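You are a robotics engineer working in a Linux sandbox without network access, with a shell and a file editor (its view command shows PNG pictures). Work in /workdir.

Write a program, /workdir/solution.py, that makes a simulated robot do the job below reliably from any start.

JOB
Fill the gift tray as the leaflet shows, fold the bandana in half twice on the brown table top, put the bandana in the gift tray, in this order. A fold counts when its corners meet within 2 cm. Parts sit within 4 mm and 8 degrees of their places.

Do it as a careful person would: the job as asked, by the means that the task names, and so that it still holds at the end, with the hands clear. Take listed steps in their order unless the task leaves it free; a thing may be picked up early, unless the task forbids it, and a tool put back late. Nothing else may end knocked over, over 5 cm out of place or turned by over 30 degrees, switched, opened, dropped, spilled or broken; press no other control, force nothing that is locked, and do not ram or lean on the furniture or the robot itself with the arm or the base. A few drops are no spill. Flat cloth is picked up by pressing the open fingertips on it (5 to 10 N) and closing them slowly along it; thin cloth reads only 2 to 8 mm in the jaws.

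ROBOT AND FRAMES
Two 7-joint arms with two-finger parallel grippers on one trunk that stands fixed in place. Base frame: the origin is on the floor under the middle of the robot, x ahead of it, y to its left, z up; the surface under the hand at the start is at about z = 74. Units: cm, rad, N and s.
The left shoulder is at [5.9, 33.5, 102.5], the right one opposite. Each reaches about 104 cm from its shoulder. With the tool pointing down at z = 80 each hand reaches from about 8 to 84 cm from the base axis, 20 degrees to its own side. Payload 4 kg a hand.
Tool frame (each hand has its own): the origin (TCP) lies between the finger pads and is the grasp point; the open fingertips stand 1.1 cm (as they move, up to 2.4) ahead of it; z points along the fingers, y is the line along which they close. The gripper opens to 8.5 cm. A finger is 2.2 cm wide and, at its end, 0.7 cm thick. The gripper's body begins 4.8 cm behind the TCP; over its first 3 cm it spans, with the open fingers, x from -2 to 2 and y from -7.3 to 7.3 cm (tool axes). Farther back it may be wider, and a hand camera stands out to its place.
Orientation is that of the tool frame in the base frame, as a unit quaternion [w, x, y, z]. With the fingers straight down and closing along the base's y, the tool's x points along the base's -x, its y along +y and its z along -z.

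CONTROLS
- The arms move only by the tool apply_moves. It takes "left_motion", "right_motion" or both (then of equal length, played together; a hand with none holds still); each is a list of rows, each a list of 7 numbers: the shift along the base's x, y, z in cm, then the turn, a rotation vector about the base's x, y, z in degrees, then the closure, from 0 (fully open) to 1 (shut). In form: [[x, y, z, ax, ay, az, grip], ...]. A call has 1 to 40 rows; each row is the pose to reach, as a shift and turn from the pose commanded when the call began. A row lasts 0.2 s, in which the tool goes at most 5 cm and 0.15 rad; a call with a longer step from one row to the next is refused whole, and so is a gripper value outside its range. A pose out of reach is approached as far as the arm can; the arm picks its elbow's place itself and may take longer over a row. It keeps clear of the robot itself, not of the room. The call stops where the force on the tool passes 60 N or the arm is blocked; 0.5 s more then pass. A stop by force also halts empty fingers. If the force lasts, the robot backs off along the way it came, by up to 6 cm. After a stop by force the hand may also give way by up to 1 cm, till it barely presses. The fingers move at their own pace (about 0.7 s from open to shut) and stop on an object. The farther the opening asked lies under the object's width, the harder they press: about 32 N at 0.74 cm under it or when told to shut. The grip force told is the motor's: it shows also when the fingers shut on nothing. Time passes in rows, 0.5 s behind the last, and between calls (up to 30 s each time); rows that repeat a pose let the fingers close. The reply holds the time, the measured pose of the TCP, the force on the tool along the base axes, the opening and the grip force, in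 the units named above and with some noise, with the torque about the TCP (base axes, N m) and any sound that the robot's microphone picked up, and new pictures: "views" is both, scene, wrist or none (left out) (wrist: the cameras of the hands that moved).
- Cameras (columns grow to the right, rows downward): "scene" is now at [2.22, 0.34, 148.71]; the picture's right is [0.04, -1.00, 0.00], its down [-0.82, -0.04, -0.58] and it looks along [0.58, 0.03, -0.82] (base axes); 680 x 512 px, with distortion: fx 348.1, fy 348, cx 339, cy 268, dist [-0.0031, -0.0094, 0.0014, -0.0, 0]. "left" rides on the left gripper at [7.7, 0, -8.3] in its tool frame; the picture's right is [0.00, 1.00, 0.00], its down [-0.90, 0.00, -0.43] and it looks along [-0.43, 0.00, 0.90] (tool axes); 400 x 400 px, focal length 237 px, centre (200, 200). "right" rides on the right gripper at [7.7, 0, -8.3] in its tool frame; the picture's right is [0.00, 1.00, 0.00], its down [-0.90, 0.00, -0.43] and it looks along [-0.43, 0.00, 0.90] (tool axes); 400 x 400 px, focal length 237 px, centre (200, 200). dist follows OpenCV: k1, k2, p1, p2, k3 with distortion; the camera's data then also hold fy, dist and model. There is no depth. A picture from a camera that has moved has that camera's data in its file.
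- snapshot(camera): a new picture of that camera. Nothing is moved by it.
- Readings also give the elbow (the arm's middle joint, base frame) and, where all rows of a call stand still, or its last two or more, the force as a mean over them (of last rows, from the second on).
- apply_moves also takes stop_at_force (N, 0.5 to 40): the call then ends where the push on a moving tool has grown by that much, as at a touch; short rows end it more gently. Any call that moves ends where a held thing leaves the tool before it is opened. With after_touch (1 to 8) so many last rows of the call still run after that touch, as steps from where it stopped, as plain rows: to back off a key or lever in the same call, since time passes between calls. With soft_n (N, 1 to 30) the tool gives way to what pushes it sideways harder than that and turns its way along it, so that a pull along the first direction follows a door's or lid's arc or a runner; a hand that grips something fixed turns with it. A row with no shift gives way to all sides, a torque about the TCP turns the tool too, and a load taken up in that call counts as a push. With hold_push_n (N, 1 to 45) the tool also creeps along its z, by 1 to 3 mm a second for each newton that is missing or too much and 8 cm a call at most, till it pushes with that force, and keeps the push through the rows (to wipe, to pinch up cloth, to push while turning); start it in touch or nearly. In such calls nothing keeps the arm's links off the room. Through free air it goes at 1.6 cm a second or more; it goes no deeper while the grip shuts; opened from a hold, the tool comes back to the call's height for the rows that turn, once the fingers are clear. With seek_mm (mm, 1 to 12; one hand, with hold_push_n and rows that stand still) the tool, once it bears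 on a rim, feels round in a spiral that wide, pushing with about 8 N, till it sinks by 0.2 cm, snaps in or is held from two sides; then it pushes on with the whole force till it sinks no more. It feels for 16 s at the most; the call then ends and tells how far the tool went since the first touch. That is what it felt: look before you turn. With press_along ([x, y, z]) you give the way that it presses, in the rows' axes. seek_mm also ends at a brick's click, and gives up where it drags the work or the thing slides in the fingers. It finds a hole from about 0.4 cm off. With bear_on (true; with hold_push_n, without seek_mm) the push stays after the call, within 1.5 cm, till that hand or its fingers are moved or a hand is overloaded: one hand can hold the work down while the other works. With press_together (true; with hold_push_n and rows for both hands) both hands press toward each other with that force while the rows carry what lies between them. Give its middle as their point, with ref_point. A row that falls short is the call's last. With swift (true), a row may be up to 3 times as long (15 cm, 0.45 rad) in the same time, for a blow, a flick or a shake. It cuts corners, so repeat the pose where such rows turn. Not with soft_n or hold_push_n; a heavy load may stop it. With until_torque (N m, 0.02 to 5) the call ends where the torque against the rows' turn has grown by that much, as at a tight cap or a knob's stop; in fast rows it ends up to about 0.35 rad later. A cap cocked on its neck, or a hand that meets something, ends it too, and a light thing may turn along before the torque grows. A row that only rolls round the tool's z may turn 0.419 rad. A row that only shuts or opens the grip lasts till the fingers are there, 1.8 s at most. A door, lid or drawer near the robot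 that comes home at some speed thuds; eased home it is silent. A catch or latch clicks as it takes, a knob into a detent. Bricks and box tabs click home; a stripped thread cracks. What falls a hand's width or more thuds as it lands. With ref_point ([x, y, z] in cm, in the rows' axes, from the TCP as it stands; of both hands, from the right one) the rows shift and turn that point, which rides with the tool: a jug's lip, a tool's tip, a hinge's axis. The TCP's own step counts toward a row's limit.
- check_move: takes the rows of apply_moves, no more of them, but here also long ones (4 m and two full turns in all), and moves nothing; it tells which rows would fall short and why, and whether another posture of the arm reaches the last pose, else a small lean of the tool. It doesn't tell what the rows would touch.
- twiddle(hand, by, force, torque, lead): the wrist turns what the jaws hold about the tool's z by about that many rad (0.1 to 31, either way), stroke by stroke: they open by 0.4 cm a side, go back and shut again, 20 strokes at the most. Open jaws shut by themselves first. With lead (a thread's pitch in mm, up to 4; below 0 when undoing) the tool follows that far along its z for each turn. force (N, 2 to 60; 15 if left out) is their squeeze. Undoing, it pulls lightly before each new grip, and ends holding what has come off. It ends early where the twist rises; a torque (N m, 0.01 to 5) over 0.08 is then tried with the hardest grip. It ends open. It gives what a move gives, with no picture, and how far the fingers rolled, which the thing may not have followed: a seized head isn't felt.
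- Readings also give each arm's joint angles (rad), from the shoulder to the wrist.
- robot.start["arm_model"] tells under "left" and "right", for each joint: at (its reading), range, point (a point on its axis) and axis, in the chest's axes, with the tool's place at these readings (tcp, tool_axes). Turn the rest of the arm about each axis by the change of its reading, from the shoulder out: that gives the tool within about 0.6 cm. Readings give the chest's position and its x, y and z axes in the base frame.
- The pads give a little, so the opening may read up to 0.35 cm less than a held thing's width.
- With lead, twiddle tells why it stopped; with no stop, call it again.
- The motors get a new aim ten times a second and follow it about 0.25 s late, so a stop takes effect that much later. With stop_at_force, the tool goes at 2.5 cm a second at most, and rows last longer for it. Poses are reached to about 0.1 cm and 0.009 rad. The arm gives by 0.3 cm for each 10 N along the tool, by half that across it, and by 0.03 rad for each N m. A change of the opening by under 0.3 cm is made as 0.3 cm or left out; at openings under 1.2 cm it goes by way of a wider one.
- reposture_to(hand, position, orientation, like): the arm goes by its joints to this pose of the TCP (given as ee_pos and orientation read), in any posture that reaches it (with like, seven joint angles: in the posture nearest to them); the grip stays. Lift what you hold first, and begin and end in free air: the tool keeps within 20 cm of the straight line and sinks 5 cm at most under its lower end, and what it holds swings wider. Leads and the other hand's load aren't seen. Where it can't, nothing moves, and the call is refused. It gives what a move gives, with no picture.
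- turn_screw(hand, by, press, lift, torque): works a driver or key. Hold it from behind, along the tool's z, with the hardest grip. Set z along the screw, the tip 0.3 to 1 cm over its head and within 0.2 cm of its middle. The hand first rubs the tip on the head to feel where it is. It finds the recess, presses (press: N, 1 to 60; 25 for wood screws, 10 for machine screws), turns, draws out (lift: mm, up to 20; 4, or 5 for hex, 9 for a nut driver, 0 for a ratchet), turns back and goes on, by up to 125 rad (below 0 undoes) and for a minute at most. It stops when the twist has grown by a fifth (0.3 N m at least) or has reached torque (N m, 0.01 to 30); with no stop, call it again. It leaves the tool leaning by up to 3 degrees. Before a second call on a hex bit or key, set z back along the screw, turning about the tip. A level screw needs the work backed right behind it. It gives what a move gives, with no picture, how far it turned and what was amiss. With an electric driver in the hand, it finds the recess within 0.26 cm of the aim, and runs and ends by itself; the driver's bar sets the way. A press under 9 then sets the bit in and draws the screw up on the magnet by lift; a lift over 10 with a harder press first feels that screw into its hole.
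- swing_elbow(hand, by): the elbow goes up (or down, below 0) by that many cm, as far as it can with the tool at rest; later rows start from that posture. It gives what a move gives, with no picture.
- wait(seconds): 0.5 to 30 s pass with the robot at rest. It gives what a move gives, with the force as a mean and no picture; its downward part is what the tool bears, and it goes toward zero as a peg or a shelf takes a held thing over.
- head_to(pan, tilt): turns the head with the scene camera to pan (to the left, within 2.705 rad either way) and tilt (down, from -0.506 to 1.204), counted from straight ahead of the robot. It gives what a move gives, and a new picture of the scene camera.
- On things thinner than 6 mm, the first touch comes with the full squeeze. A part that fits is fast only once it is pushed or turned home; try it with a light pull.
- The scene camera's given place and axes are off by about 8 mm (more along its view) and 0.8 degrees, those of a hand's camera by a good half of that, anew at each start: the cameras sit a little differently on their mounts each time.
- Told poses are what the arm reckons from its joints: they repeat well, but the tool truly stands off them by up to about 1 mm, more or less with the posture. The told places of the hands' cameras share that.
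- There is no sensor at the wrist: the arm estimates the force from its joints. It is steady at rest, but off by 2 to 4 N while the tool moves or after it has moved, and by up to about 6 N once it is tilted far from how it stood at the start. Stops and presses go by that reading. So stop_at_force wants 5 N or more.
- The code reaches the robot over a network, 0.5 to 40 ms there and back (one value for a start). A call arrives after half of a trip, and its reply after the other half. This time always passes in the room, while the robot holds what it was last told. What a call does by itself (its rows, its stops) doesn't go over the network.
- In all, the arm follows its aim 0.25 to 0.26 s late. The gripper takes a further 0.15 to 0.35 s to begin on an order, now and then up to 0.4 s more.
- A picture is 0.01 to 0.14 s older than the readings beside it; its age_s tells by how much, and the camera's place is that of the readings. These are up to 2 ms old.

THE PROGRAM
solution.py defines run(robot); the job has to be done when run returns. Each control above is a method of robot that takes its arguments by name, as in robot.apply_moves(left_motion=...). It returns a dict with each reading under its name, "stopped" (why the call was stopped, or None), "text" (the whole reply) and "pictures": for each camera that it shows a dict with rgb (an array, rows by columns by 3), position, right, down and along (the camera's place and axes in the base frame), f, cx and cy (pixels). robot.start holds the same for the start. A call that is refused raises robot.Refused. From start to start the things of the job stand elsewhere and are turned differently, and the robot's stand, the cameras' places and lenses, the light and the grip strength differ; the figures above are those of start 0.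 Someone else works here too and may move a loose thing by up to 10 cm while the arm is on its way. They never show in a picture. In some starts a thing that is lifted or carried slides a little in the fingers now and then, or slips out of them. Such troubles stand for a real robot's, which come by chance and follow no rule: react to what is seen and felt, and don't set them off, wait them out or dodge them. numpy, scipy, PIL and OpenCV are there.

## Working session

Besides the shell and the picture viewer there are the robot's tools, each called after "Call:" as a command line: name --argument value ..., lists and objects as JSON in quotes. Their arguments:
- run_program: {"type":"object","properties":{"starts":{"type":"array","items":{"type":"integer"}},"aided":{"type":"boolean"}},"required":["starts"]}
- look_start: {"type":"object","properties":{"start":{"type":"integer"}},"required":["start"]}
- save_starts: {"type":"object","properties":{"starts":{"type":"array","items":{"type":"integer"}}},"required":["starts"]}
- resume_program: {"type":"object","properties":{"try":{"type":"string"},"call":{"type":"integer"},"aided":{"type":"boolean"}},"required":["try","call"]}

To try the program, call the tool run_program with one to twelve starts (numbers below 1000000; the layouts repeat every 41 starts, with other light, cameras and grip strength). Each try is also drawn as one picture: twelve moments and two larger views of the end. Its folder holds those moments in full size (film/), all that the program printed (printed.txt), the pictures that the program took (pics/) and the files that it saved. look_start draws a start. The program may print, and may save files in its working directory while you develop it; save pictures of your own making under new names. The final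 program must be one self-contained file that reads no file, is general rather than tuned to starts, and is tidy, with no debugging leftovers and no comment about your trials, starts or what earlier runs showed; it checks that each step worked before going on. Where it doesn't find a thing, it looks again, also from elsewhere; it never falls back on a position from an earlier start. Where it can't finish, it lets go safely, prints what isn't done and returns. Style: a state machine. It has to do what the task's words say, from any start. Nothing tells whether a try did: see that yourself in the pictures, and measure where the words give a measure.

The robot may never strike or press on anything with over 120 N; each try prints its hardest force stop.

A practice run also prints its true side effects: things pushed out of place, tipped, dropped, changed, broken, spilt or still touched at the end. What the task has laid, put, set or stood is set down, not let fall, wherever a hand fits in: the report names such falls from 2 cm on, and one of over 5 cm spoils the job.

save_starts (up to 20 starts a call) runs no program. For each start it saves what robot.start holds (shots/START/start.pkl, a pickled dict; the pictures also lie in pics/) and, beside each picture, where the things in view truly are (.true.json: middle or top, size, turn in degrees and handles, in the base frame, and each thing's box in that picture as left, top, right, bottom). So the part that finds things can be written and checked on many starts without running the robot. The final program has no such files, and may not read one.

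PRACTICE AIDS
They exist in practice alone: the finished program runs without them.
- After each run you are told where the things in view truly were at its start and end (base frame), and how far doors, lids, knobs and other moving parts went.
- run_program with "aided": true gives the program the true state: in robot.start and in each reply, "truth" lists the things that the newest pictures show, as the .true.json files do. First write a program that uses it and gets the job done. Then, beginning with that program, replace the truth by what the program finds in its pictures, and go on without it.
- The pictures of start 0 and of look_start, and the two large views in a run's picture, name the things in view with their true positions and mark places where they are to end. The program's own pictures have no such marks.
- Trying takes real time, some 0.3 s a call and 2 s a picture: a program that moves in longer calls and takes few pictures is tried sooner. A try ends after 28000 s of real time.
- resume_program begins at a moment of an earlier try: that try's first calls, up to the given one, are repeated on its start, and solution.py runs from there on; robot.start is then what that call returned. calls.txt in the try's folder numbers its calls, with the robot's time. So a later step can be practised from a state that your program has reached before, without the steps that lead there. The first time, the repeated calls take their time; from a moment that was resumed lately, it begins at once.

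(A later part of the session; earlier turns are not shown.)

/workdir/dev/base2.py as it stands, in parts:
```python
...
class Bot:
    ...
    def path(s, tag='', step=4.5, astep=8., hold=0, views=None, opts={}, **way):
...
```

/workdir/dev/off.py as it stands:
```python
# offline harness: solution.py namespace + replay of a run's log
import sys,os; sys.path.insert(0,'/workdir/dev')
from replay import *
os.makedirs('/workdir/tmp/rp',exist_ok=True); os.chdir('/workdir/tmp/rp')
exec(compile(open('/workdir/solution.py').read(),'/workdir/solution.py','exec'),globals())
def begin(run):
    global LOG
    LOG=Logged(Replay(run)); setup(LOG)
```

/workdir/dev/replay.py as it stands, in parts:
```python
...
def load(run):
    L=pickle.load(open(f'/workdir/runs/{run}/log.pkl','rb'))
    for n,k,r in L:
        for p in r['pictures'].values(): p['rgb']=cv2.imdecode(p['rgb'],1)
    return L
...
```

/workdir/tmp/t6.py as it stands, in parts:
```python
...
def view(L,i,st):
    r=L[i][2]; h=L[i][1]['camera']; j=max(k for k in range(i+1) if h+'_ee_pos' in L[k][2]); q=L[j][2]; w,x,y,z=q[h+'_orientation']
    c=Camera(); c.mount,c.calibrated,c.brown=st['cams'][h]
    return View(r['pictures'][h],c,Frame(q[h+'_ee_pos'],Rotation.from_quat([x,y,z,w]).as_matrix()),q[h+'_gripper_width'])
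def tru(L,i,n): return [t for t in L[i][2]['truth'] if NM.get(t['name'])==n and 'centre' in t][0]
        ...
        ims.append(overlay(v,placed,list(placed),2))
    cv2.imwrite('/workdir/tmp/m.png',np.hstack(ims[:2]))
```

```bash
cd /workdir && nproc; sed -n '/STATE take_part insert 0/,$p' runs/124_start208/calls.log | grep -vE '^(  File|    |Traceback)' | cut -c1-200 | grep -vE '^[0-9]+ (snaps|repos)' | head -330
```

```text
2
STATE take_part insert 0
  plan insert 2.6 [0.   0.   4.75] lean [ 0. -0.] [-0.01 -0.05] yaw 86 113
40 apply t103.0 r161  r[18] [ 73.03 -14.83  85.67] F[-0.2, -0.3, 0.7] w7.24 g0.0 q[ 0.6  1.5 -1.7] 
  confirm insert 300 0.97 [-0.05  0.02 -0.01]
  confirm silver ring 51 1.0 [-0.02 -0.04 -0.  ]
42 apply t103.9 r164  r[1] [ 73.06 -14.83  82.74] F[0.7, -0.3, 1.1] w7.24 g0.1 q[ 0.6  1.4 -1.7] 
43 apply t106.5 r169 stop_at_force=7 r[10] [ 73.13 -14.85  78.7 ] F[0.6, -0.6, 1.4] w7.24 g0.1 q[ 0.6  1.4 -1.7] 
44 apply t107.6 r170  r[1] [ 73.14 -14.86  78.68] F[0.5, -0.3, 1.0] w5.53 g7.9 q[ 0.6  1.4 -1.7] 
  take [ 0.06 -0.01 -0.01] width 5.53 7.9
  held 187 0.85 [-0.01  0.06 -0.01] [0.28 0.67 0.1 ]
46 apply t108.6 r173  r[2] [ 73.11 -14.86  80.19] F[-0.1, -0.8, -0.7] w5.53 g8.2 q[ 0.6  1.4 -1.7] 
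STATE seat_part insert 0
47 apply t112.3 r180  r[16] [ 44.16 -58.99  91.64] F[1.1, 0.6, 2.1] w5.24 g0.1 q[ 0.6  1.1 -0.3] stopped in row 15 (right hand): the held thing left the tool; the commanded pose is now th
seat_part: the right hand was stopped: stopped in row 15 (right hand): the held thing left the tool; the commanded pose is now the measured one
! seat_part insert the right hand was stopped: stopped in row 15 (right hand): the held thing left the tool; 
<run_path>.Trouble: the right hand was stopped: stopped in row 15 (right hand): the held thing left the tool; the commanded pose is now the measured one
STATE recover insert 0
48 apply t113.4 r182  r[1] [ 44.14 -59.03  91.65] F[1.0, 0.0, 2.2] w4.24 g0.0 q[ 0.6  1.1 -0.3] 
49 apply t115.1 r184  r[6] [ 44.2  -58.98  98.62] F[-0.7, 1.6, 0.1] w4.24 g0.0 q[ 0.7  1.2 -0.3] 
52 apply t120.6 r189  r[8] [ 53.79 -55.61  97.89] F[0.6, 0.0, 0.5] w4.24 g0.0 q[ 0.7  1.3 -0.3] 
  confirm tray 91 0.95 [-0.08  0.    0.01]
STATE find_parts insert 0
54 apply t122.2 r191  r[5] [ 44.08 -58.93  91.01] F[0.3, 0.0, 1.6] w4.24 g0.2 q[0.6 1.  0.3] 
  found insert 0.88 81 0.26 [ 50.7 -54.9  74.4] 112.8 [ 0. -0.  1.]
  found insert 0.88 56 0.18 [ 50.59 -54.65  74.4 ] -67.1 [0. 0. 1.]
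  found insert 0.8 60 0.22 [ 53.04 -53.85  77.2 ] -64.7 [-0.  1.  0.]
  found insert 0.8 33 0.34 [ 49.37 -55.56  77.2 ] 112.9 [0. 1. 0.]
  found insert 0.91 61 0.54 [ 48.6  -53.71  77.2 ] -67.2 [ 0. -1.  0.]
  found insert 0.91 105 0.42 [ 52.69 -52.78  77.2 ] 114.8 [-0. -1. -0.]
  found insert 0.88 76 0.66 [ 50.49 -55.34  79.6 ] -64.9 [-0.14 -0.   -0.99]
  found insert 0.88 56 0.42 [ 50.03 -54.38  79.6 ] 115.0 [-0.14  0.   -0.99]
  found insert 0.95 48 0.18 [ 46.29 -44.65  74.  ] 116.0 [-0.  0.  1.]
  found insert 0.95 53 0.25 [ 46.39 -44.7   74.  ] -66.1 [-0.  0.  1.]
  found insert 0.78 34 0.34 [ 44.9  -44.72  76.8 ] 112.9 [ 0.  1. -0.]
  found insert 0.78 80 0.39 [ 49.05 -44.51  76.8 ] -67.7 [-0.  1. -0.]
  found insert 0.94 100 0.4 [ 48.75 -43.94  76.8 ] 114.8 [-0. -1. -0.]
  found insert 0.94 39 0.33 [ 45.41 -45.91  76.8 ] -66.2 [-0. -1.  0.]
  found insert 0.95 61 0.55 [ 45.93 -45.57  79.2 ] 114.8 [-0.14  0.   -0.99]
  found insert 0.95 12 0.21 [ 46.1  -44.83  79.2 ] -68.6 [-0.14 -0.   -0.99]
56 apply t129.1 r202  r[11] [ 44.24 -59.    98.  ] F[0.2, 0.2, 0.3] w4.24 g0.1 q[ 1.   1.3 -0.9] 
  found insert 0.84 130 0.2 [ 50.79 -54.44  74.4 ] 110.7 [-0. -0.  1.]
  found insert 0.84 150 0.23 [ 50.75 -54.28  74.4 ] -69.7 [0. 0. 1.]
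  found insert 0.97 185 0.4 [ 51.15 -52.77  77.2 ] -73.6 [0. 1. 0.]
  found insert 0.97 63 0.3 [ 47.72 -53.75  77.2 ] 105.8 [0. 1. 0.]
  found insert 0.89 117 0.5 [ 48.6  -53.68  77.2 ] -67.2 [-0. -1.  0.]
  found insert 0.89 172 0.31 [ 52.33 -52.1   77.2 ] 114.5 [-0. -1. -0.]
  found insert 0.84 123 0.62 [ 50.14 -54.59  79.6 ] -64.9 [-0.14 -0.   -0.99]
  found insert 0.84 136 0.53 [ 49.37 -52.97  79.6 ] 115.0 [-0.14  0.   -0.99]
  found insert 0.94 133 0.25 [ 46.83 -44.4   74.  ] 112.0 [-0.  0.  1.]
  found insert 0.94 96 0.24 [ 46.48 -44.64  74.  ] -66.0 [-0.  0.  1.]
  found insert 0.83 58 0.31 [ 45.42 -45.14  76.8 ] 111.9 [ 0.  1. -0.]
  found insert 0.83 112 0.34 [ 48.85 -43.72  76.8 ] -67.3 [-0.  1. -0.]
  found insert 0.94 120 0.28 [ 48.14 -42.37  76.8 ] 113.8 [ 0. -1. -0.]
  found insert 0.94 54 0.29 [ 44.57 -43.98  76.8 ] -66.0 [-0. -1.  0.]
  found insert 0.93 68 0.38 [ 46.2  -44.78  79.2 ] 109.0 [-0.14 -0.   -0.99]
  found insert 0.93 26 0.22 [ 46.52 -45.09  79.2 ] -73.6 [-0.14  0.   -0.99]
58 apply t140.9 r221  r[21] [ 44.13 -59.04  94.05] F[0.2, 0.6, 1.1] w4.24 g0.0 q[0.3 1.1 1.6] 
  found insert 0.93 123 0.2 [ 49.07 -51.69  74.4 ] 114.2 [-0. -0.  1.]
  found insert 0.93 135 0.22 [ 49.13 -51.82  74.4 ] -65.7 [-0. -0.  1.]
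  found insert 0.94 109 0.26 [ 51.9  -52.47  77.2 ] -76.3 [0. 1. 0.]
  found insert 0.94 64 0.31 [ 48.33 -53.29  77.2 ] 103.6 [-0.  1. -0.]
  found insert 0.91 103 0.44 [ 48.66 -53.67  77.2 ] -65.9 [ 0. -1.  0.]
  found insert 0.91 195 0.39 [ 52.21 -51.97  77.2 ] 115.7 [-0. -1.  0.]
  found insert 0.95 159 0.96 [ 49.64 -53.39  79.61] -64.9 [-0.14 -0.   -0.99]
  found insert 0.95 80 0.39 [ 49.45 -52.89  79.6 ] 113.3 [-0.14 -0.   -0.99]
  confirm insert 84 1.0 [0.01 0.   0.01]
STATE fetch_tray insert 0
STATE next_part insert 0
STATE take_part insert 1
  plan insert -0.7 [-0.27  0.   -1.01] lean [ 2.86 -6.06] [ 2.86 -6.06] yaw 115 115
60 apply t149.7 r236  r[16] [ 49.26 -52.53  87.6 ] F[0.1, 0.0, 1.2] w7.35 g0.1 q[ 0.8  0.8 -0.3] 
  confirm insert 72 0.8 [ 0.02 -0.04  0.  ]
62 apply t150.7 r239  r[1] [ 49.33 -52.89  84.61] F[-0.2, 0.9, 1.3] w7.35 g0.2 q[ 0.8  0.8 -0.3] 
63 apply t153.0 r240 stop_at_force=7 r[9] [ 49.7  -53.35  80.63] F[0.7, 0.6, 1.7] w7.35 g0.0 q[ 0.7  0.7 -0.2] 
64 apply t154.1 r242  r[1] [ 49.69 -53.33  80.71] F[1.7, 0.6, 2.5] w5.57 g8.8 q[ 0.7  0.7 -0.2] 
  take [ 0.08 -0.03 -0.03] width 5.57 8.8
  held 45 0.98 [0.07 0.06 0.01] [-0.11 -0.16  0.26]
66 apply t155.1 r245  r[2] [ 49.71 -53.33  82.19] F[0.2, 1.3, -0.2] w5.57 g9.1 q[ 0.7  0.7 -0.2] 
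STATE turn_part_over insert 0
67 apply t156.4 r248  r[4] [ 49.65 -53.38  92.  ] F[0.2, -0.2, -0.4] w5.57 g8.8 q[ 0.8  1.  -0.3] 
  held 45 0.98 [0.01 0.01 0.  ] [ 0.02 -0.65 -0.  ]
69 apply t162.8 r262  r[28] [49.78 -2.87 92.06] F[1.7, -7.8, -2.3] w5.57 g8.8 q[-0.2  1.4  1.7] 
70 apply t166.9 r268  l[18] [42.7   8.68 92.03] F[-2.8, -0.7, -0.2] w7.24 g0.0 q[-0.1  1.5  1.5] 
71 apply t169.2 r271  l[9] [42.64  2.68 91.94] F[-1.8, 0.3, 0.4] w7.24 g0.0 q[-0.1  1.5  1.6] 
72 apply t170.4 r273  l[1] [42.63  2.74 92.06] F[-2.8, 0.7, 3.2] w5.53 g8.0 q[-0.1  1.5  1.6] 
73 apply t171.5 r274  r[1] [49.73 -2.8  92.09] F[0.8, -8.4, -0.8] w7.2 g0.0 q[-0.2  1.4  1.7] 
74 apply t173.2 r277  r[6] [47.84 -9.56 92.02] F[1.1, -7.4, -0.8] w7.2 g0.1 q[-0.1  1.5  1.7] 
! handed over insert 5.57 [-2.3, 0.0, 0.6]
STATE take_part insert 2
  plan insert -3.0 [ 0.  -3.5  1.9] lean [0. 0.] [0. 0.] yaw 180 180
75 apply t177.6 r282  r[16] [ 49.99  -0.   102.51] F[-0.2, 0.3, 1.0] w5.32 g0.1 q[ 0.5  1.5 -0.4] 
77 apply t178.3 r284  r[1] [50.02 -0.03 99.52] F[-0.9, -0.2, 0.4] w5.32 g0.1 q[ 0.5  1.4 -0.4] 
78 apply t180.8 r288 stop_at_force=7 r[10] [49.94  0.04 95.46] F[0.8, 0.7, 2.4] w5.32 g0.1 q[ 0.5  1.3 -0.4] 
79 apply t182.0 r290  r[1] [49.94  0.03 95.46] F[0.8, 0.1, 2.1] w3.76 g8.7 q[ 0.5  1.3 -0.4] 
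  take [-0.06  0.04 -0.04] width 3.76 8.7
  held 37 0.78 [0.03 0.07 0.01] [ 0.08 -0.35  0.02]
81 apply t183.2 r293  l[1] [42.63  2.7  91.95] F[-1.3, -0.8, -0.8] w7.24 g0.0 q[-0.1  1.5  1.6] 
82 apply t184.9 r295  l[6] [42.62 14.69 91.96] F[-1.5, -2.5, -0.1] w7.24 g0.1 q[0.  1.6 1.5] 
83 apply t185.6 r296  l[1] [42.6  14.7  94.06] F[-2.1, -0.9, -0.8] w7.24 g0.0 q[0.  1.6 1.5] 
85 apply t190.6 r302  r[2] [49.96  0.04 97.05] F[0.9, 0.9, 0.0] w3.76 g10.0 q[ 0.5  1.3 -0.4] 
STATE turn_part_over insert 1
86 apply t191.6 r304  r[2] [49.95  0.02 96.98] F[1.2, 0.8, 0.4] w3.76 g9.0 q[ 0.5  1.3 -0.4] 
  held 39 0.79 [-0.  0.  0.] [-0.03 -0.71  0.  ]
88 apply t196.0 r311  r[18] [49.9  -3.49 92.14] F[0.9, -8.6, -2.1] w3.76 g9.5 q[-0.1  1.5  1.4] 
89 apply t200.1 r316  l[18] [42.76  9.87 92.03] F[-2.3, -0.1, -0.2] w5.4 g0.1 q[-0.   1.5  1.5] 
90 apply t202.4 r319  l[9] [42.61  3.91 91.97] F[-2.6, 0.6, -0.3] w5.4 g0.0 q[-0.1  1.5  1.6] 
91 apply t203.6 r321  l[1] [42.58  3.94 92.08] F[-4.5, 0.9, 2.3] w3.76 g6.5 q[-0.1  1.5  1.6] 
92 apply t204.7 r324  r[1] [49.87 -3.47 92.08] F[1.6, -8.5, -1.2] w5.4 g0.1 q[-0.1  1.5  1.4] 
93 apply t206.4 r327  r[6] [ 49.67 -10.46  92.09] F[1.1, -7.8, -1.4] w5.4 g0.1 q[-0.1  1.6  1.3] 
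! handed over insert 3.76 [-3.3, -0.4, 0.8]
STATE take_part insert 3
  plan insert 2.8 [0.   0.   4.75] lean [0. 0.] [-0.01 -0.05] yaw 360 113
94 apply t211.8 r335  r[23] [ 49.99  -1.61 100.36] F[0.0, -0.6, -0.2] w6.92 g0.1 q[-0.   1.2  2.2] 
95 apply t213.3 r337  r[5] [ 50.     0.02 101.89] F[0.2, -0.4, 1.5] w7.24 g0.0 q[-0.   1.4  2.5] 
97 apply t214.1 r339  r[1] [50.02  0.08 98.9 ] F[1.2, 0.5, 1.6] w7.24 g0.1 q[-0.   1.3  2.5] 
98 apply t216.6 r342 stop_at_force=7 r[10] [49.98 -0.04 94.76] F[0.6, 0.6, 1.4] w7.24 g0.1 q[-0.   1.2  2.5] 
99 apply t217.9 r344  r[1] [49.99  0.07 94.88] F[1.2, 2.6, 2.4] w5.68 g12.8 q[-0.1  1.2  2.5] 
  take [-0.02 -0.04 -0.09] width 5.68 12.8
  held 1 0.05 [0. 0. 0.] [0. 0. 0.]
101 apply t219.2 r347  l[1] [42.67  3.86 91.99] F[-1.9, -0.2, -0.1] w5.43 g0.1 q[-0.1  1.5  1.6] 
102 apply t220.9 r350  l[6] [42.53 15.98 92.06] F[-1.9, -0.7, -0.1] w5.43 g0.2 q[0.  1.6 1.5] 
104 apply t226.0 r357  r[2] [49.98 -0.07 96.33] F[0.3, 0.8, -0.6] w5.68 g12.8 q[-0.   1.3  2.5] 
STATE seat_part insert 1
105 apply t230.5 r363  r[20] [ 45.88 -38.51  93.22] F[0.9, 0.2, 0.6] w5.68 g12.5 q[0.7 1.  0.8] 
106 apply t233.4 r367  r[12] [ 43.62 -59.82  91.65] F[1.2, 0.6, -0.2] w5.53 g6.8 q[1.1 1.2 0. ] 
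  held 9 0.21 [0. 0. 0.] [0. 0. 0.]
  host 14 1.0 [ 0.04 -0.03  0.  ] [ 0.   -0.    0.02]
108 apply t237.9 r376  r[5] [ 43.55 -59.75  84.15] F[0.2, 0.4, 0.2] w5.53 g7.0 q[1.  1.  0.1] 
109 apply t239.5 r379 stop_at_force=6 r[5] [ 43.38 -59.83  82.93] F[-0.4, -0.1, -0.5] w5.53 g6.8 q[0.9 0.9 0.3] 
110 apply t243.8 r384 stop_at_force=14 r[19] [ 43.4  -59.87  81.64] F[0.8, 0.0, 1.4] w5.57 g8.0 q[0.9 0.9 0.2] stopped in row 19 (right hand): the force on the tool changed by as much as was asked; th
  seat insert 1.52 [0.8, 0.0, 1.4]
! rim insert 0 1.52
111 apply t245.1 r386  r[4] [ 43.61 -59.74  85.61] F[1.0, 0.0, -0.1] w5.57 g7.8 q[1.  1.  0.1] 
112 apply t246.2 r387  r[3] [ 43.65 -59.72  91.6 ] F[0.9, 0.1, 0.1] w5.57 g8.0 q[1.1 1.2 0. ] 
  held 13 0.26 [0. 0. 0.] [0. 0. 0.]
  host 13 1.0 [ 0.03 -0.07 -0.  ] [-0.    0.   -0.16]
114 apply t250.8 r396  r[5] [ 43.53 -59.84  84.14] F[0.2, 0.6, 0.2] w5.57 g8.2 q[1.  1.  0.1] 
115 apply t252.3 r399 stop_at_force=6 r[5] [ 43.32 -59.81  82.88] F[0.8, 0.4, 0.7] w5.57 g8.1 q[0.9 0.9 0.3] 
116 apply t256.8 r405 stop_at_force=14 r[19] [ 43.32 -59.89  81.61] F[-0.4, -0.5, 1.6] w5.57 g8.8 q[0.9 0.9 0.2] stopped in row 19 (right hand): the force on the tool changed by as much as was asked; 
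  seat insert 1.49 [-0.4, -0.5, 1.6]
! rim insert 1 1.49
117 apply t258.3 r407  r[5] [ 43.64 -59.72  85.63] F[0.6, -0.1, -0.7] w5.57 g8.4 q[1.  1.  0.1] 
118 apply t259.4 r409  r[3] [ 43.62 -59.77  91.53] F[0.2, -0.1, 0.4] w5.57 g8.3 q[1.1 1.2 0. ] 
  held 13 0.28 [0. 0. 0.] [0. 0. 0.]
  host 13 1.0 [ 0.04 -0.1  -0.  ] [-0.    0.   -0.09]
120 apply t263.7 r418  r[5] [ 43.66 -59.78  84.18] F[0.2, -0.9, -0.6] w5.57 g8.2 q[0.9 1.  0.1] 
121 apply t265.3 r419 stop_at_force=6 r[5] [ 43.23 -59.9   82.88] F[0.3, -0.3, -0.1] w5.57 g8.2 q[0.9 0.9 0.3] 
122 apply t269.7 r426 stop_at_force=14 r[19] [ 43.31 -59.88  81.64] F[-0.2, -0.6, 2.5] w5.57 g7.7 q[0.9 0.9 0.2] stopped in row 19 (right hand): the force on the tool changed by as much as was asked; 
  seat insert 1.52 [-0.2, -0.6, 2.5]
! rim insert 2 1.52
123 apply t271.0 r428  r[4] [ 43.65 -59.76  85.58] F[0.5, 0.5, -0.6] w5.57 g7.9 q[1.  1.  0.1] 
STATE set_part_down insert 0
124 apply t271.9 r430  r[2] [ 43.6  -59.73  89.  ] F[0.8, -0.8, -1.2] w5.57 g8.5 q[1.  1.1 0. ] 
  held 13 0.26 [0. 0. 0.] [0. 0. 0.]
126 apply t280.6 r449  r[15] [55.12 -8.   81.13] F[0.2, 0.8, 0.9] w5.53 g7.5 q[ 0.6  1.  -0. ] 
127 apply t281.7 r451 stop_at_force=6 r[12] [55.13 -7.97 81.14] F[-0.3, -0.2, 2.1] w5.57 g7.8 q[ 0.7  1.  -0. ] stopped in row 3 (right hand): the force on the tool changed by as much as was asked; th
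! set down insert [55. -8. 74.] 2.48
128 apply t282.9 r453  r[1] [55.13 -7.98 81.13] F[0.2, -0.2, 1.1] w7.28 g0.1 q[ 0.7  1.  -0. ] 
129 apply t284.6 r455  r[6] [55.11 -8.05 88.2 ] F[0.6, 0.9, 0.0] w7.28 g0.1 q[ 0.7  1.2 -0.1] 
STATE take_part insert 4
  plan insert 1.3 [0.   0.   4.75] lean [0. 0.] [-0.01 -0.05] yaw 180 113
130 apply t286.1 r457  r[4] [54.96 -7.95 85.65] F[0.4, 1.1, 2.2] w7.28 g0.0 q[ 0.7  1.1 -0.1] 
  confirm insert 59 0.19 [0.33 0.21 0.  ]
  found insert 0.98 31 0.1 [55.85 -8.44 74.  ] -2.1 [-0.  0.  1.]
  found insert 0.98 38 0.12 [55.88 -8.44 74.  ] 177.9 [0. 0. 1.]
  found insert 0.88 36 0.47 [57.17 -9.07 76.8 ] -178.5 [-0.  1. -0.]
  found insert 0.88 40 0.5 [57.06 -5.27 76.8 ] 1.5 [0. 1. 0.]
  found insert 0.93 24 0.1 [ 55.75 -10.83  76.8 ] -2.1 [-0. -1. -0.]
  found insert 0.93 49 0.49 [57.17 -7.09 76.8 ] 177.9 [-0. -1. -0.]
  found insert 1.0 100 0.96 [55.11 -8.1  79.21] 179.7 [-0.14 -0.   -0.99]
  found insert 1.0 39 0.44 [55.58 -8.13 79.2 ] -3.9 [-0.14  0.   -0.99]
  confirm green 46 0.98 [-0.05 -0.17  0.  ]
  confirm pink 77 0.95 [ 0.07 -0.16 -0.  ]
  confirm silver ring 51 1.0 [ 0.08 -0.09  0.  ]
STATE take_part insert 5
  plan insert -2.7 [-0.1   0.   -0.38] lean [-6.7   0.04] [-6.7   0.04] yaw 180 180
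132 apply t290.3 r465  r[5] [55.98 -8.17 86.64] F[-0.1, -0.2, 1.1] w7.28 g0.0 q[ 0.7  1.3 -0.1] 
  confirm insert 85 0.82 [-0.08  0.03 -0.  ]
  confirm green 56 0.97 [ 0.02  0.03 -0.  ]
  confirm pink 82 0.95 [ 0.02  0.03 -0.  ]
  confirm pot 34 0.94 [ 0.04 -0.17  0.  ]
  confirm silver ring 51 1.0 [0.01 0.01 0.  ]
134 apply t291.4 r467  r[1] [55.53 -8.02 83.58] F[0.9, -0.4, 2.0] w7.28 g0.0 q[ 0.6  1.2 -0.1] 
135 apply t293.9 r470 stop_at_force=7 r[10] [55.15 -8.09 79.56] F[-0.1, 0.5, 0.6] w7.28 g0.0 q[ 0.6  1.2 -0. ] 
136 apply t295.0 r471  r[1] [55.15 -8.07 79.57] F[-0.1, 0.6, 1.2] w5.57 g7.5 q[ 0.6  1.2 -0. ] 
  take [ 0.07 -0.03 -0.04] width 5.57 7.5
  held 52 0.79 [0.05 0.05 0.  ] [-0.13 -0.73 -0.41]
138 apply t296.0 r474  r[2] [55.13 -8.07 81.11] F[0.5, -0.5, -1.2] w5.57 g7.6 q[ 0.6  1.2 -0. ] 
STATE turn_part_over insert 2
139 apply t297.3 r478  r[4] [55.07 -8.09 91.98] F[0.7, -0.1, -0.7] w5.57 g7.6 q[ 0.7  1.4 -0.1] 
  held 49 0.78 [ 0.08 -0.01 -0.01] [-0.01 -1.22 -0.08]
141 apply t301.8 r487  r[18] [50.11 -2.28 92.03] F[0.3, -8.4, -0.8] w5.57 g7.2 q[0.  1.7 1.1] 
142 apply t305.9 r495  l[18] [42.68  8.72 92.05] F[-2.7, 0.4, -1.3] w7.16 g0.1 q[0.  1.6 1.5] 
143 apply t308.2 r499  l[9] [42.67  2.73 91.96] F[-2.2, 1.0, 0.0] w7.16 g0.0 q[-0.1  1.5  1.6] 
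144 apply t309.4 r502  l[1] [42.66  2.71 92.13] F[-2.3, 0.9, 2.2] w5.53 g7.5 q[-0.1  1.5  1.6] 
145 apply t310.5 r504  r[1] [50.13 -2.25 92.04] F[0.5, -8.1, 0.0] w7.2 g0.0 q[0.  1.7 1.1] 
146 apply t312.2 r507  r[6] [51.67 -9.03 91.94] F[2.1, -9.3, 0.1] w7.2 g0.0 q[0.1 1.8 1.1] 
! handed over insert 5.57 [-2.1, 0.9, -0.3]
STATE take_part insert 6
  plan insert -3.0 [0.  3.5 1.9] lean [0. 0.] [0. 0.] yaw 180 180
147 apply t316.0 r515  r[16] [ 49.92   0.02 102.61] F[2.2, -0.2, 0.1] w5.36 g0.0 q[ 0.6  1.5 -0.4] 
149 apply t316.7 r518  r[1] [50.02 -0.07 99.42] F[-0.1, 0.9, 0.4] w5.36 g0.1 q[ 0.6  1.4 -0.4] 
150 apply t319.1 r522 stop_at_force=7 r[9] [50.01  0.06 95.49] F[1.2, 0.3, 1.4] w5.36 g0.0 q[ 0.6  1.3 -0.4] 
151 apply t320.2 r524  r[1] [50.04  0.03 95.51] F[1.4, -0.3, 1.4] w3.8 g8.0 q[ 0.6  1.3 -0.4] 
  take [ 0.01  0.06 -0.01] width 3.8 8.0
  held 26 0.79 [ 0.15  0.05 -0.  ] [0.11 0.07 0.73]
153 apply t321.4 r528  l[1] [42.69  2.73 91.94] F[-3.1, -0.3, 0.0] w7.24 g0.0 q[-0.1  1.5  1.6] 
154 apply t323.1 r532  l[6] [42.69 14.72 91.95] F[-2.0, -1.5, -0.6] w7.24 g0.0 q[0.1 1.6 1.5] 
155 apply t323.9 r534  l[1] [42.69 14.71 93.95] F[-2.2, -0.2, -0.7] w7.24 g0.1 q[0.1 1.6 1.5] 
157 apply t328.9 r543  r[2] [50.07 -0.02 97.02] F[0.5, -0.6, -0.2] w3.8 g8.7 q[ 0.6  1.3 -0.4] 
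STATE turn_part_over insert 3
158 apply t329.8 r545  r[2] [50.03  0.03 97.01] F[1.0, -0.4, -0.3] w3.8 g8.5 q[ 0.6  1.3 -0.4] 
  held 35 0.89 [0.01 0.01 0.  ] [-0.06 -1.61  0.27]
160 apply t334.0 r554  r[18] [49.7  -3.46 92.06] F[1.4, -9.0, -1.9] w3.8 g7.8 q[-0.1  1.5  1.4] 
161 apply t338.2 r563  l[18] [42.7   9.85 92.  ] F[-2.0, -0.8, -0.5] w5.4 g0.1 q[-0.1  1.5  1.5] 
162 apply t340.5 r568  l[9] [42.62  3.99 92.  ] F[-2.2, 1.1, -0.1] w5.4 g0.0 q[-0.1  1.5  1.6] 
163 apply t341.6 r571  l[1] [42.71  3.99 92.05] F[-2.8, 0.6, 1.0] w3.76 g6.7 q[-0.1  1.5  1.6] 
164 apply t342.9 r574  r[1] [49.72 -3.48 92.07] F[1.6, -8.8, -0.7] w5.4 g0.0 q[-0.1  1.5  1.4] 
165 apply t344.7 r578  r[6] [ 49.49 -10.45  92.09] F[1.3, -7.5, -0.3] w5.4 g0.0 q[-0.   1.6  1.4] 
! handed over insert 3.76 [-2.1, -0.1, 0.1]
STATE take_part insert 7
  plan insert 1.3 [0.   0.   4.75] lean [0. 0.] [-0.01 -0.05] yaw 180 113
166 apply t348.6 r588  r[16] [ 50.09  -0.05 101.85] F[0.2, -0.4, 0.9] w7.2 g0.1 q[ 0.4  1.5 -0.5] 
168 apply t349.3 r593  r[1] [49.99  0.01 98.81] F[1.0, 0.4, 2.6] w7.24 g0.0 q[ 0.4  1.4 -0.5] 
169 apply t351.7 r598 stop_at_force=7 r[9] [49.95  0.02 94.84] F[0.7, 0.5, 1.7] w7.2 g0.0 q[ 0.4  1.3 -0.4] 
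170 apply t353.8 r602  r[1] [49.95  0.05 94.84] F[0.8, 1.0, 0.9] w5.64 g11.4 q[ 0.4  1.3 -0.4] 
  take [-0.05  0.02 -0.01] width 5.64 11.4
  held 11 0.2 [0. 0. 0.] [0. 0. 0.]
172 apply t355.1 r606  l[1] [42.66  3.93 91.99] F[-2.2, 0.3, 0.9] w5.47 g0.0 q[-0.1  1.5  1.6] 
173 apply t356.8 r609  l[6] [42.58 16.02 91.99] F[-1.4, -1.0, -0.9] w5.47 g0.1 q[0.  1.6 1.5] 
174 apply t357.5 r610  l[1] [42.56 16.02 93.98] F[-1.4, -0.9, -1.6] w5.47 g0.0 q[0.  1.6 1.5] 
176 apply t362.5 r620  r[2] [49.97  0.02 96.39] F[-0.1, -0.3, -0.8] w5.64 g11.1 q[ 0.4  1.3 -0.4] 
STATE seat_part insert 2
177 apply t366.0 r630  r[15] [ 43.55 -59.68  91.66] F[0.8, 0.8, -0.2] w5.53 g9.6 q[ 0.8  1.1 -0.1] 
  held 28 0.38 [0. 0. 0.] [0. 0. 0.]
  host 13 1.0 [ 0.04 -0.09 -0.  ] [-0.    0.   -0.19]
179 apply t369.6 r641  r[5] [ 43.57 -59.66  84.18] F[0.3, 0.1, 0.2] w5.53 g9.0 q[ 0.7  0.9 -0. ] 
180 apply t371.2 r647 stop_at_force=6 r[5] [ 43.26 -59.8   82.99] F[0.3, 0.6, -0.4] w5.53 g9.5 q[0.7 0.8 0.1] 
181 apply t375.5 r656 stop_at_force=14 r[19] [ 43.14 -59.84  80.92] F[0.6, 0.3, 1.0] w5.53 g9.6 q[0.7 0.8 0. ] 
182 apply t376.7 r659 stop_at_force=6 r[3] [ 43.15 -59.86  80.17] F[0.4, 0.1, 0.4] w5.53 g9.6 q[0.7 0.8 0. ] 
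  seat insert -0.03 [0.4, 0.1, 0.4]
183 apply t377.8 r661  r[1] [ 43.15 -59.86  80.17] F[0.4, 0.0, 1.1] w6.73 g0.1 q[0.7 0.8 0. ] 
184 apply t379.5 r663  r[6] [ 43.22 -59.8   87.18] F[0.7, 0.6, 0.1] w6.73 g0.0 q[ 0.8  1.  -0.1] 
STATE check_part insert 0
  confirm tray 43 1.0 [-0.06 -0.17  0.  ]
  confirm insert 126 0.41 [-0.11 -0.01  0.01]
186 apply t383.1 r670  r[14] [ 43.29 -60.08  91.4 ] F[0.2, 0.3, 0.1] w6.73 g0.2 q[0.4 1.  1.2] 
  confirm tray 24 0.92 [ 0.12  0.08 -0.  ]
  confirm insert 162 0.49 [-0.24 -0.    0.  ]
188 apply t387.9 r677  r[20] [ 43.36 -60.02  91.33] F[-0.6, -0.4, 1.2] w6.73 g0.0 q[ 1.1  1.2 -1.1] 
189 apply t389.3 r678  r[4] [ 43.37 -59.94  91.28] F[0.8, 0.5, 0.8] w6.73 g0.1 q[ 1.2  1.2 -1.4] 
  confirm tray 85 0.78 [0.03 0.02 0.01]
  confirm insert 130 0.41 [-0.25 -0.01  0.  ]
! not seated insert
191 apply t391.1 r683  r[4] [ 53.39 -55.74  98.03] F[-0.8, 0.3, 0.2] w6.73 g0.0 q[ 1.2  1.5 -1.7] 
  confirm tray 84 0.98 [-0.15 -0.03  0.01]
  confirm tray 86 1.0 [0.03 0.01 0.01]
  confirm insert 154 0.48 [-0.16  0.09  0.  ]
194 apply t394.1 r688  r[11] [ 43.26 -60.    91.35] F[1.1, 0.9, 1.1] w6.73 g0.1 q[ 0.9  1.1 -0.2] 
  confirm tray 53 1.0 [-0.01 -0.03 -0.  ]
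  confirm insert 138 0.45 [-0.14  0.01  0.01]
196 apply t399.0 r696  r[20] [ 43.35 -59.97  91.41] F[1.9, 0.1, 2.1] w6.73 g0.1 q[0.1 1.  2.1] 
197 apply t400.3 r697  r[4] [ 43.22 -60.01  91.38] F[0.1, -0.2, 0.1] w6.73 g0.1 q[0.1 1.  2.5] 
  confirm tray 49 1.0 [ 0.05  0.04 -0.  ]
  confirm insert 152 0.48 [-0.12  0.05  0.01]
! not seated twice insert
STATE next_part insert 1
STATE take_part insert 8
199 apply t404.9 r705  r[19] [ 43.29 -59.99  91.04] F[1.4, 0.2, 0.9] w6.73 g0.0 q[0.7 1.  0.4] 
  found insert 0.93 140 0.46 [ 43.14 -59.99  74.41] 112.7 [-0.  0.  1.]
  found insert 0.93 307 1.0 [ 43.13 -59.99  74.41] -67.3 [-0. -0.  1.]
  found insert 0.9 43 0.19 [ 41.3  -61.27  77.2 ] 112.7 [-0.  1. -0.]
  found insert 0.9 39 0.41 [ 44.8 -59.8  77.2] -67.3 [0. 1. 0.]
  found insert 0.94 43 0.17 [ 41.3  -61.27  77.2 ] -67.3 [ 0. -1.  0.]
  found insert 0.94 47 0.48 [ 44.81 -59.8   77.2 ] 112.7 [ 0. -1. -0.]
  found insert 0.94 101 0.78 [ 43.14 -59.66  79.6 ] 113.3 [-0.14 -0.   -0.99]
  found insert 0.94 69 0.72 [ 43.47 -60.46  79.6 ] -67.7 [-0.14  0.   -0.99]
STATE push_part insert 0
201 apply t440.1 r765  r[23] [ 51.49 -81.71  82.12] F[1.7, 1.8, 2.3] w6.12 g0.1 q[-0.2 -0.3  2.6] 
202 apply t442.4 r768 stop_at_force=9 r[9] [ 51.6  -81.77  78.17] F[1.2, 2.1, 1.3] w6.12 g0.1 q[-0.2 -0.3  2.6] 
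203 apply t446.1 r771 stop_at_force=12 r[16] [ 48.5  -74.78  78.2 ] F[1.2, 0.8, 2.2] w6.12 g0.1 q[-0.1 -0.5  2.7] 
204 apply t447.6 r773  r[5] [ 48.83 -75.78  85.16] F[-0.1, 1.6, 0.5] w6.12 g0.2 q[-0.2 -0.3  2.6] 
! pushed insert [ 51.5  -81.8   78.16] [ 48.5  -74.78  78.2 ] [ 36.67 -26.09]
STATE take_part insert 9
205 apply t448.9 r774  r[3] [ 48.86 -75.69  94.03] F[0.7, 0.3, 0.2] w6.12 g0.2 q[-0.4 -0.1  2.5] 
207 apply t458.0 r783  r[6] [ 40.11 -52.95  90.96] F[-0.1, -0.2, -0.2] w6.12 g0.2 q[0.6 0.9 0.3] 
  found insert 0.9 140 0.48 [ 43.11 -60.01  74.41] 112.6 [0. 0. 1.]
  found insert 0.9 282 0.95 [ 43.13 -60.05  74.42] -67.3 [-0. -0.  1.]
  found insert 0.92 148 0.68 [ 42.4  -60.73  77.2 ] 112.2 [-0.  1.  0.]
  found insert 0.92 58 0.67 [ 46.01 -59.23  77.2 ] -67.0 [0. 1. 0.]
  found insert 0.92 43 0.19 [ 41.29 -61.21  77.2 ] -67.4 [-0. -1. -0.]
  found insert 0.92 40 0.45 [ 44.8  -59.75  77.2 ] 112.7 [ 0. -1.  0.]
  found insert 0.89 76 0.76 [ 43.09 -59.53  79.6 ] 113.4 [-0.14 -0.   -0.99]
  found insert 0.89 65 0.72 [ 43.54 -60.63  79.6 ] -68.0 [-0.14  0.   -0.99]
STATE push_part insert 1
209 apply t486.3 r830  r[23] [ 51.45 -81.93  82.19] F[0.6, 1.2, 0.4] w6.12 g0.1 q[ 0.  -0.3  2.1] 
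210 apply t488.8 r833 stop_at_force=9 r[10] [ 51.48 -81.95  78.2 ] F[0.4, 0.9, 2.0] w6.12 g0.0 q[ 0.1 -0.4  2.1] 
211 apply t492.5 r837 stop_at_force=12 r[16] [ 48.54 -74.7   78.13] F[1.4, 0.4, 1.7] w6.12 g0.1 q[ 0.2 -0.6  2.3] 
212 apply t494.1 r839  r[5] [ 48.92 -75.7   85.17] F[1.2, 0.7, 0.9] w6.12 g0.1 q[ 0.1 -0.4  2.1] 
! pushed insert [ 51.47 -81.88  78.16] [ 48.54 -74.7   78.13] [ 36.64 -26.13]
STATE take_part insert 10
213 apply t495.9 r841  r[3] [ 48.9  -75.61  93.87] F[1.7, 1.4, 1.0] w6.12 g0.0 q[-0.2 -0.1  1.9] 
not done: seating the insert, seating the yellow, seating the green, seating the blue, seating the pink, seating the pot, seating the gold ring, seating the silver ring, the first fold, the second fol
! GAVE UP seating the insert
215 apply t503.5 r849  l[1] [ 25.99  68.   100.02] F[1.5, 0.0, -1.2] w7.49 g0.0 q[0.9 1.2 0.3] r[1] [ 26.02 -68.03  99.93] F[-0.1, 0.4, 0.0] w8.11 g0.1 q[0.9 1.2 0.3] 
! END insert 0.12 0.17 -0.00 yellow -14.96 9.94 -2.60 green -28.75 21.86 -2.60 blue -24.95 19.69 -2.60 pink -36.42 26.83 -2.60 pot -33.07 26.69 -2.60 gold ring -29.44 22.84 -4.20 silver ring -40.23 32
```

```bash
cd /workdir && cat > tmp/r1.py <<'E'
import sys; sys.path.insert(0,'/workdir/tmp')
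from t6 import *
run=sys.argv[1]; L=load(run); name=sys.argv[2]; ims=[]
for i in map(int,sys.argv[3:]):
    try: print(i,tru(L,i,name))
    except Exception as e: print(i,'none')
    im=np.clip(np.asarray(L[i][2]['pictures'][L[i][1]['camera']]['rgb']),0,255).astype(np.uint8)[:,:,::-1].copy(); cv2.putText(im,str(i),(5,20),0,.7,(255,255,255),2); ims.append(cv2.resize(im,(400,400)))
while len(ims)%4: ims.append(ims[0]*0)
cv2.imwrite('/workdir/tmp/m.png',np.vstack([np.hstack(ims[i:i+4]) for i in range(0,len(ims),4)]))
E
python3 tmp/r1.py 124_start208 insert 59 65 68 76 80 87 96 100 131 137 148 152 159 167 171 178
```

```text
59 {'name': 'velvet insert', 'centre': [49.7, -53.2, 79.2], 'size': [20.0, 5.6, 6.6], 'yaw': 115.0, 'tilt': 9, 'foot_top_z': [74.4, 84.1]}
65 {'name': 'velvet insert', 'centre': [49.7, -53.2, 79.2], 'size': [20.0, 5.6, 6.6], 'yaw': 115.0, 'tilt': 9, 'foot_top_z': [74.4, 84.1]}
68 {'name': 'velvet insert', 'centre': [49.6, -53.3, 90.5], 'size': [20.0, 5.6, 6.6], 'yaw': 115.0, 'tilt': 9, 'foot_top_z': [85.7, 95.3]}
76 {'name': 'velvet insert', 'centre': [50.0, -1.4, 92.0], 'size': [20.0, 5.6, 6.6], 'yaw': -180.0, 'tilt': 90, 'foot_top_z': [89.1, 94.8]}
80 {'name': 'velvet insert', 'centre': [50.0, -1.3, 92.0], 'size': [20.0, 5.6, 6.6], 'yaw': -180.0, 'tilt': 90, 'foot_top_z': [89.1, 94.8]}
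87 {'name': 'velvet insert', 'centre': [50.0, -1.4, 93.5], 'size': [20.0, 5.6, 6.6], 'yaw': -180.0, 'tilt': 90, 'foot_top_z': [90.6, 96.4]}
96 {'name': 'velvet insert', 'centre': [50.1, 0.6, 90.6], 'size': [20.0, 5.6, 6.6], 'yaw': 179.0, 'tilt': 180, 'foot_top_z': [87.3, 93.9]}
100 {'name': 'velvet insert', 'centre': [50.0, 0.1, 90.4], 'size': [20.0, 5.6, 6.6], 'yaw': 176.0, 'tilt': 179, 'foot_top_z': [87.0, 93.8]}
131 {'name': 'velvet insert', 'centre': [55.6, -7.9, 76.1], 'size': [20.0, 5.6, 6.6], 'yaw': 0.0, 'tilt': 171, 'foot_top_z': [71.2, 80.9]}
137 {'name': 'velvet insert', 'centre': [55.6, -8.0, 76.1], 'size': [20.0, 5.6, 6.6], 'yaw': 0.0, 'tilt': 171, 'foot_top_z': [71.2, 80.9]}
148 {'name': 'velvet insert', 'centre': [50.2, 1.3, 91.9], 'size': [20.0, 5.6, 6.6], 'yaw': -2.0, 'tilt': 90, 'foot_top_z': [89.1, 94.8]}
152 {'name': 'velvet insert', 'centre': [50.2, 1.4, 91.9], 'size': [20.0, 5.6, 6.6], 'yaw': -1.0, 'tilt': 90, 'foot_top_z': [89.0, 94.8]}
159 {'name': 'velvet insert', 'centre': [50.2, 1.4, 93.4], 'size': [20.0, 5.6, 6.6], 'yaw': -1.0, 'tilt': 90, 'foot_top_z': [90.5, 96.2]}
167 {'name': 'velvet insert', 'centre': [50.0, 0.2, 93.5], 'size': [20.0, 5.6, 6.6], 'yaw': -2.0, 'tilt': 1, 'foot_top_z': [90.0, 96.9]}
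171 {'name': 'velvet insert', 'centre': [50.0, 0.0, 93.3], 'size': [20.0, 5.6, 6.6], 'yaw': -3.0, 'tilt': 0, 'foot_top_z': [90.0, 96.7]}
178 {'name': 'velvet insert', 'centre': [43.6, -59.7, 89.7], 'size': [20.0, 5.6, 6.6], 'yaw': -67.0, 'tilt': 0, 'foot_top_z': [86.4, 93.0]}
```

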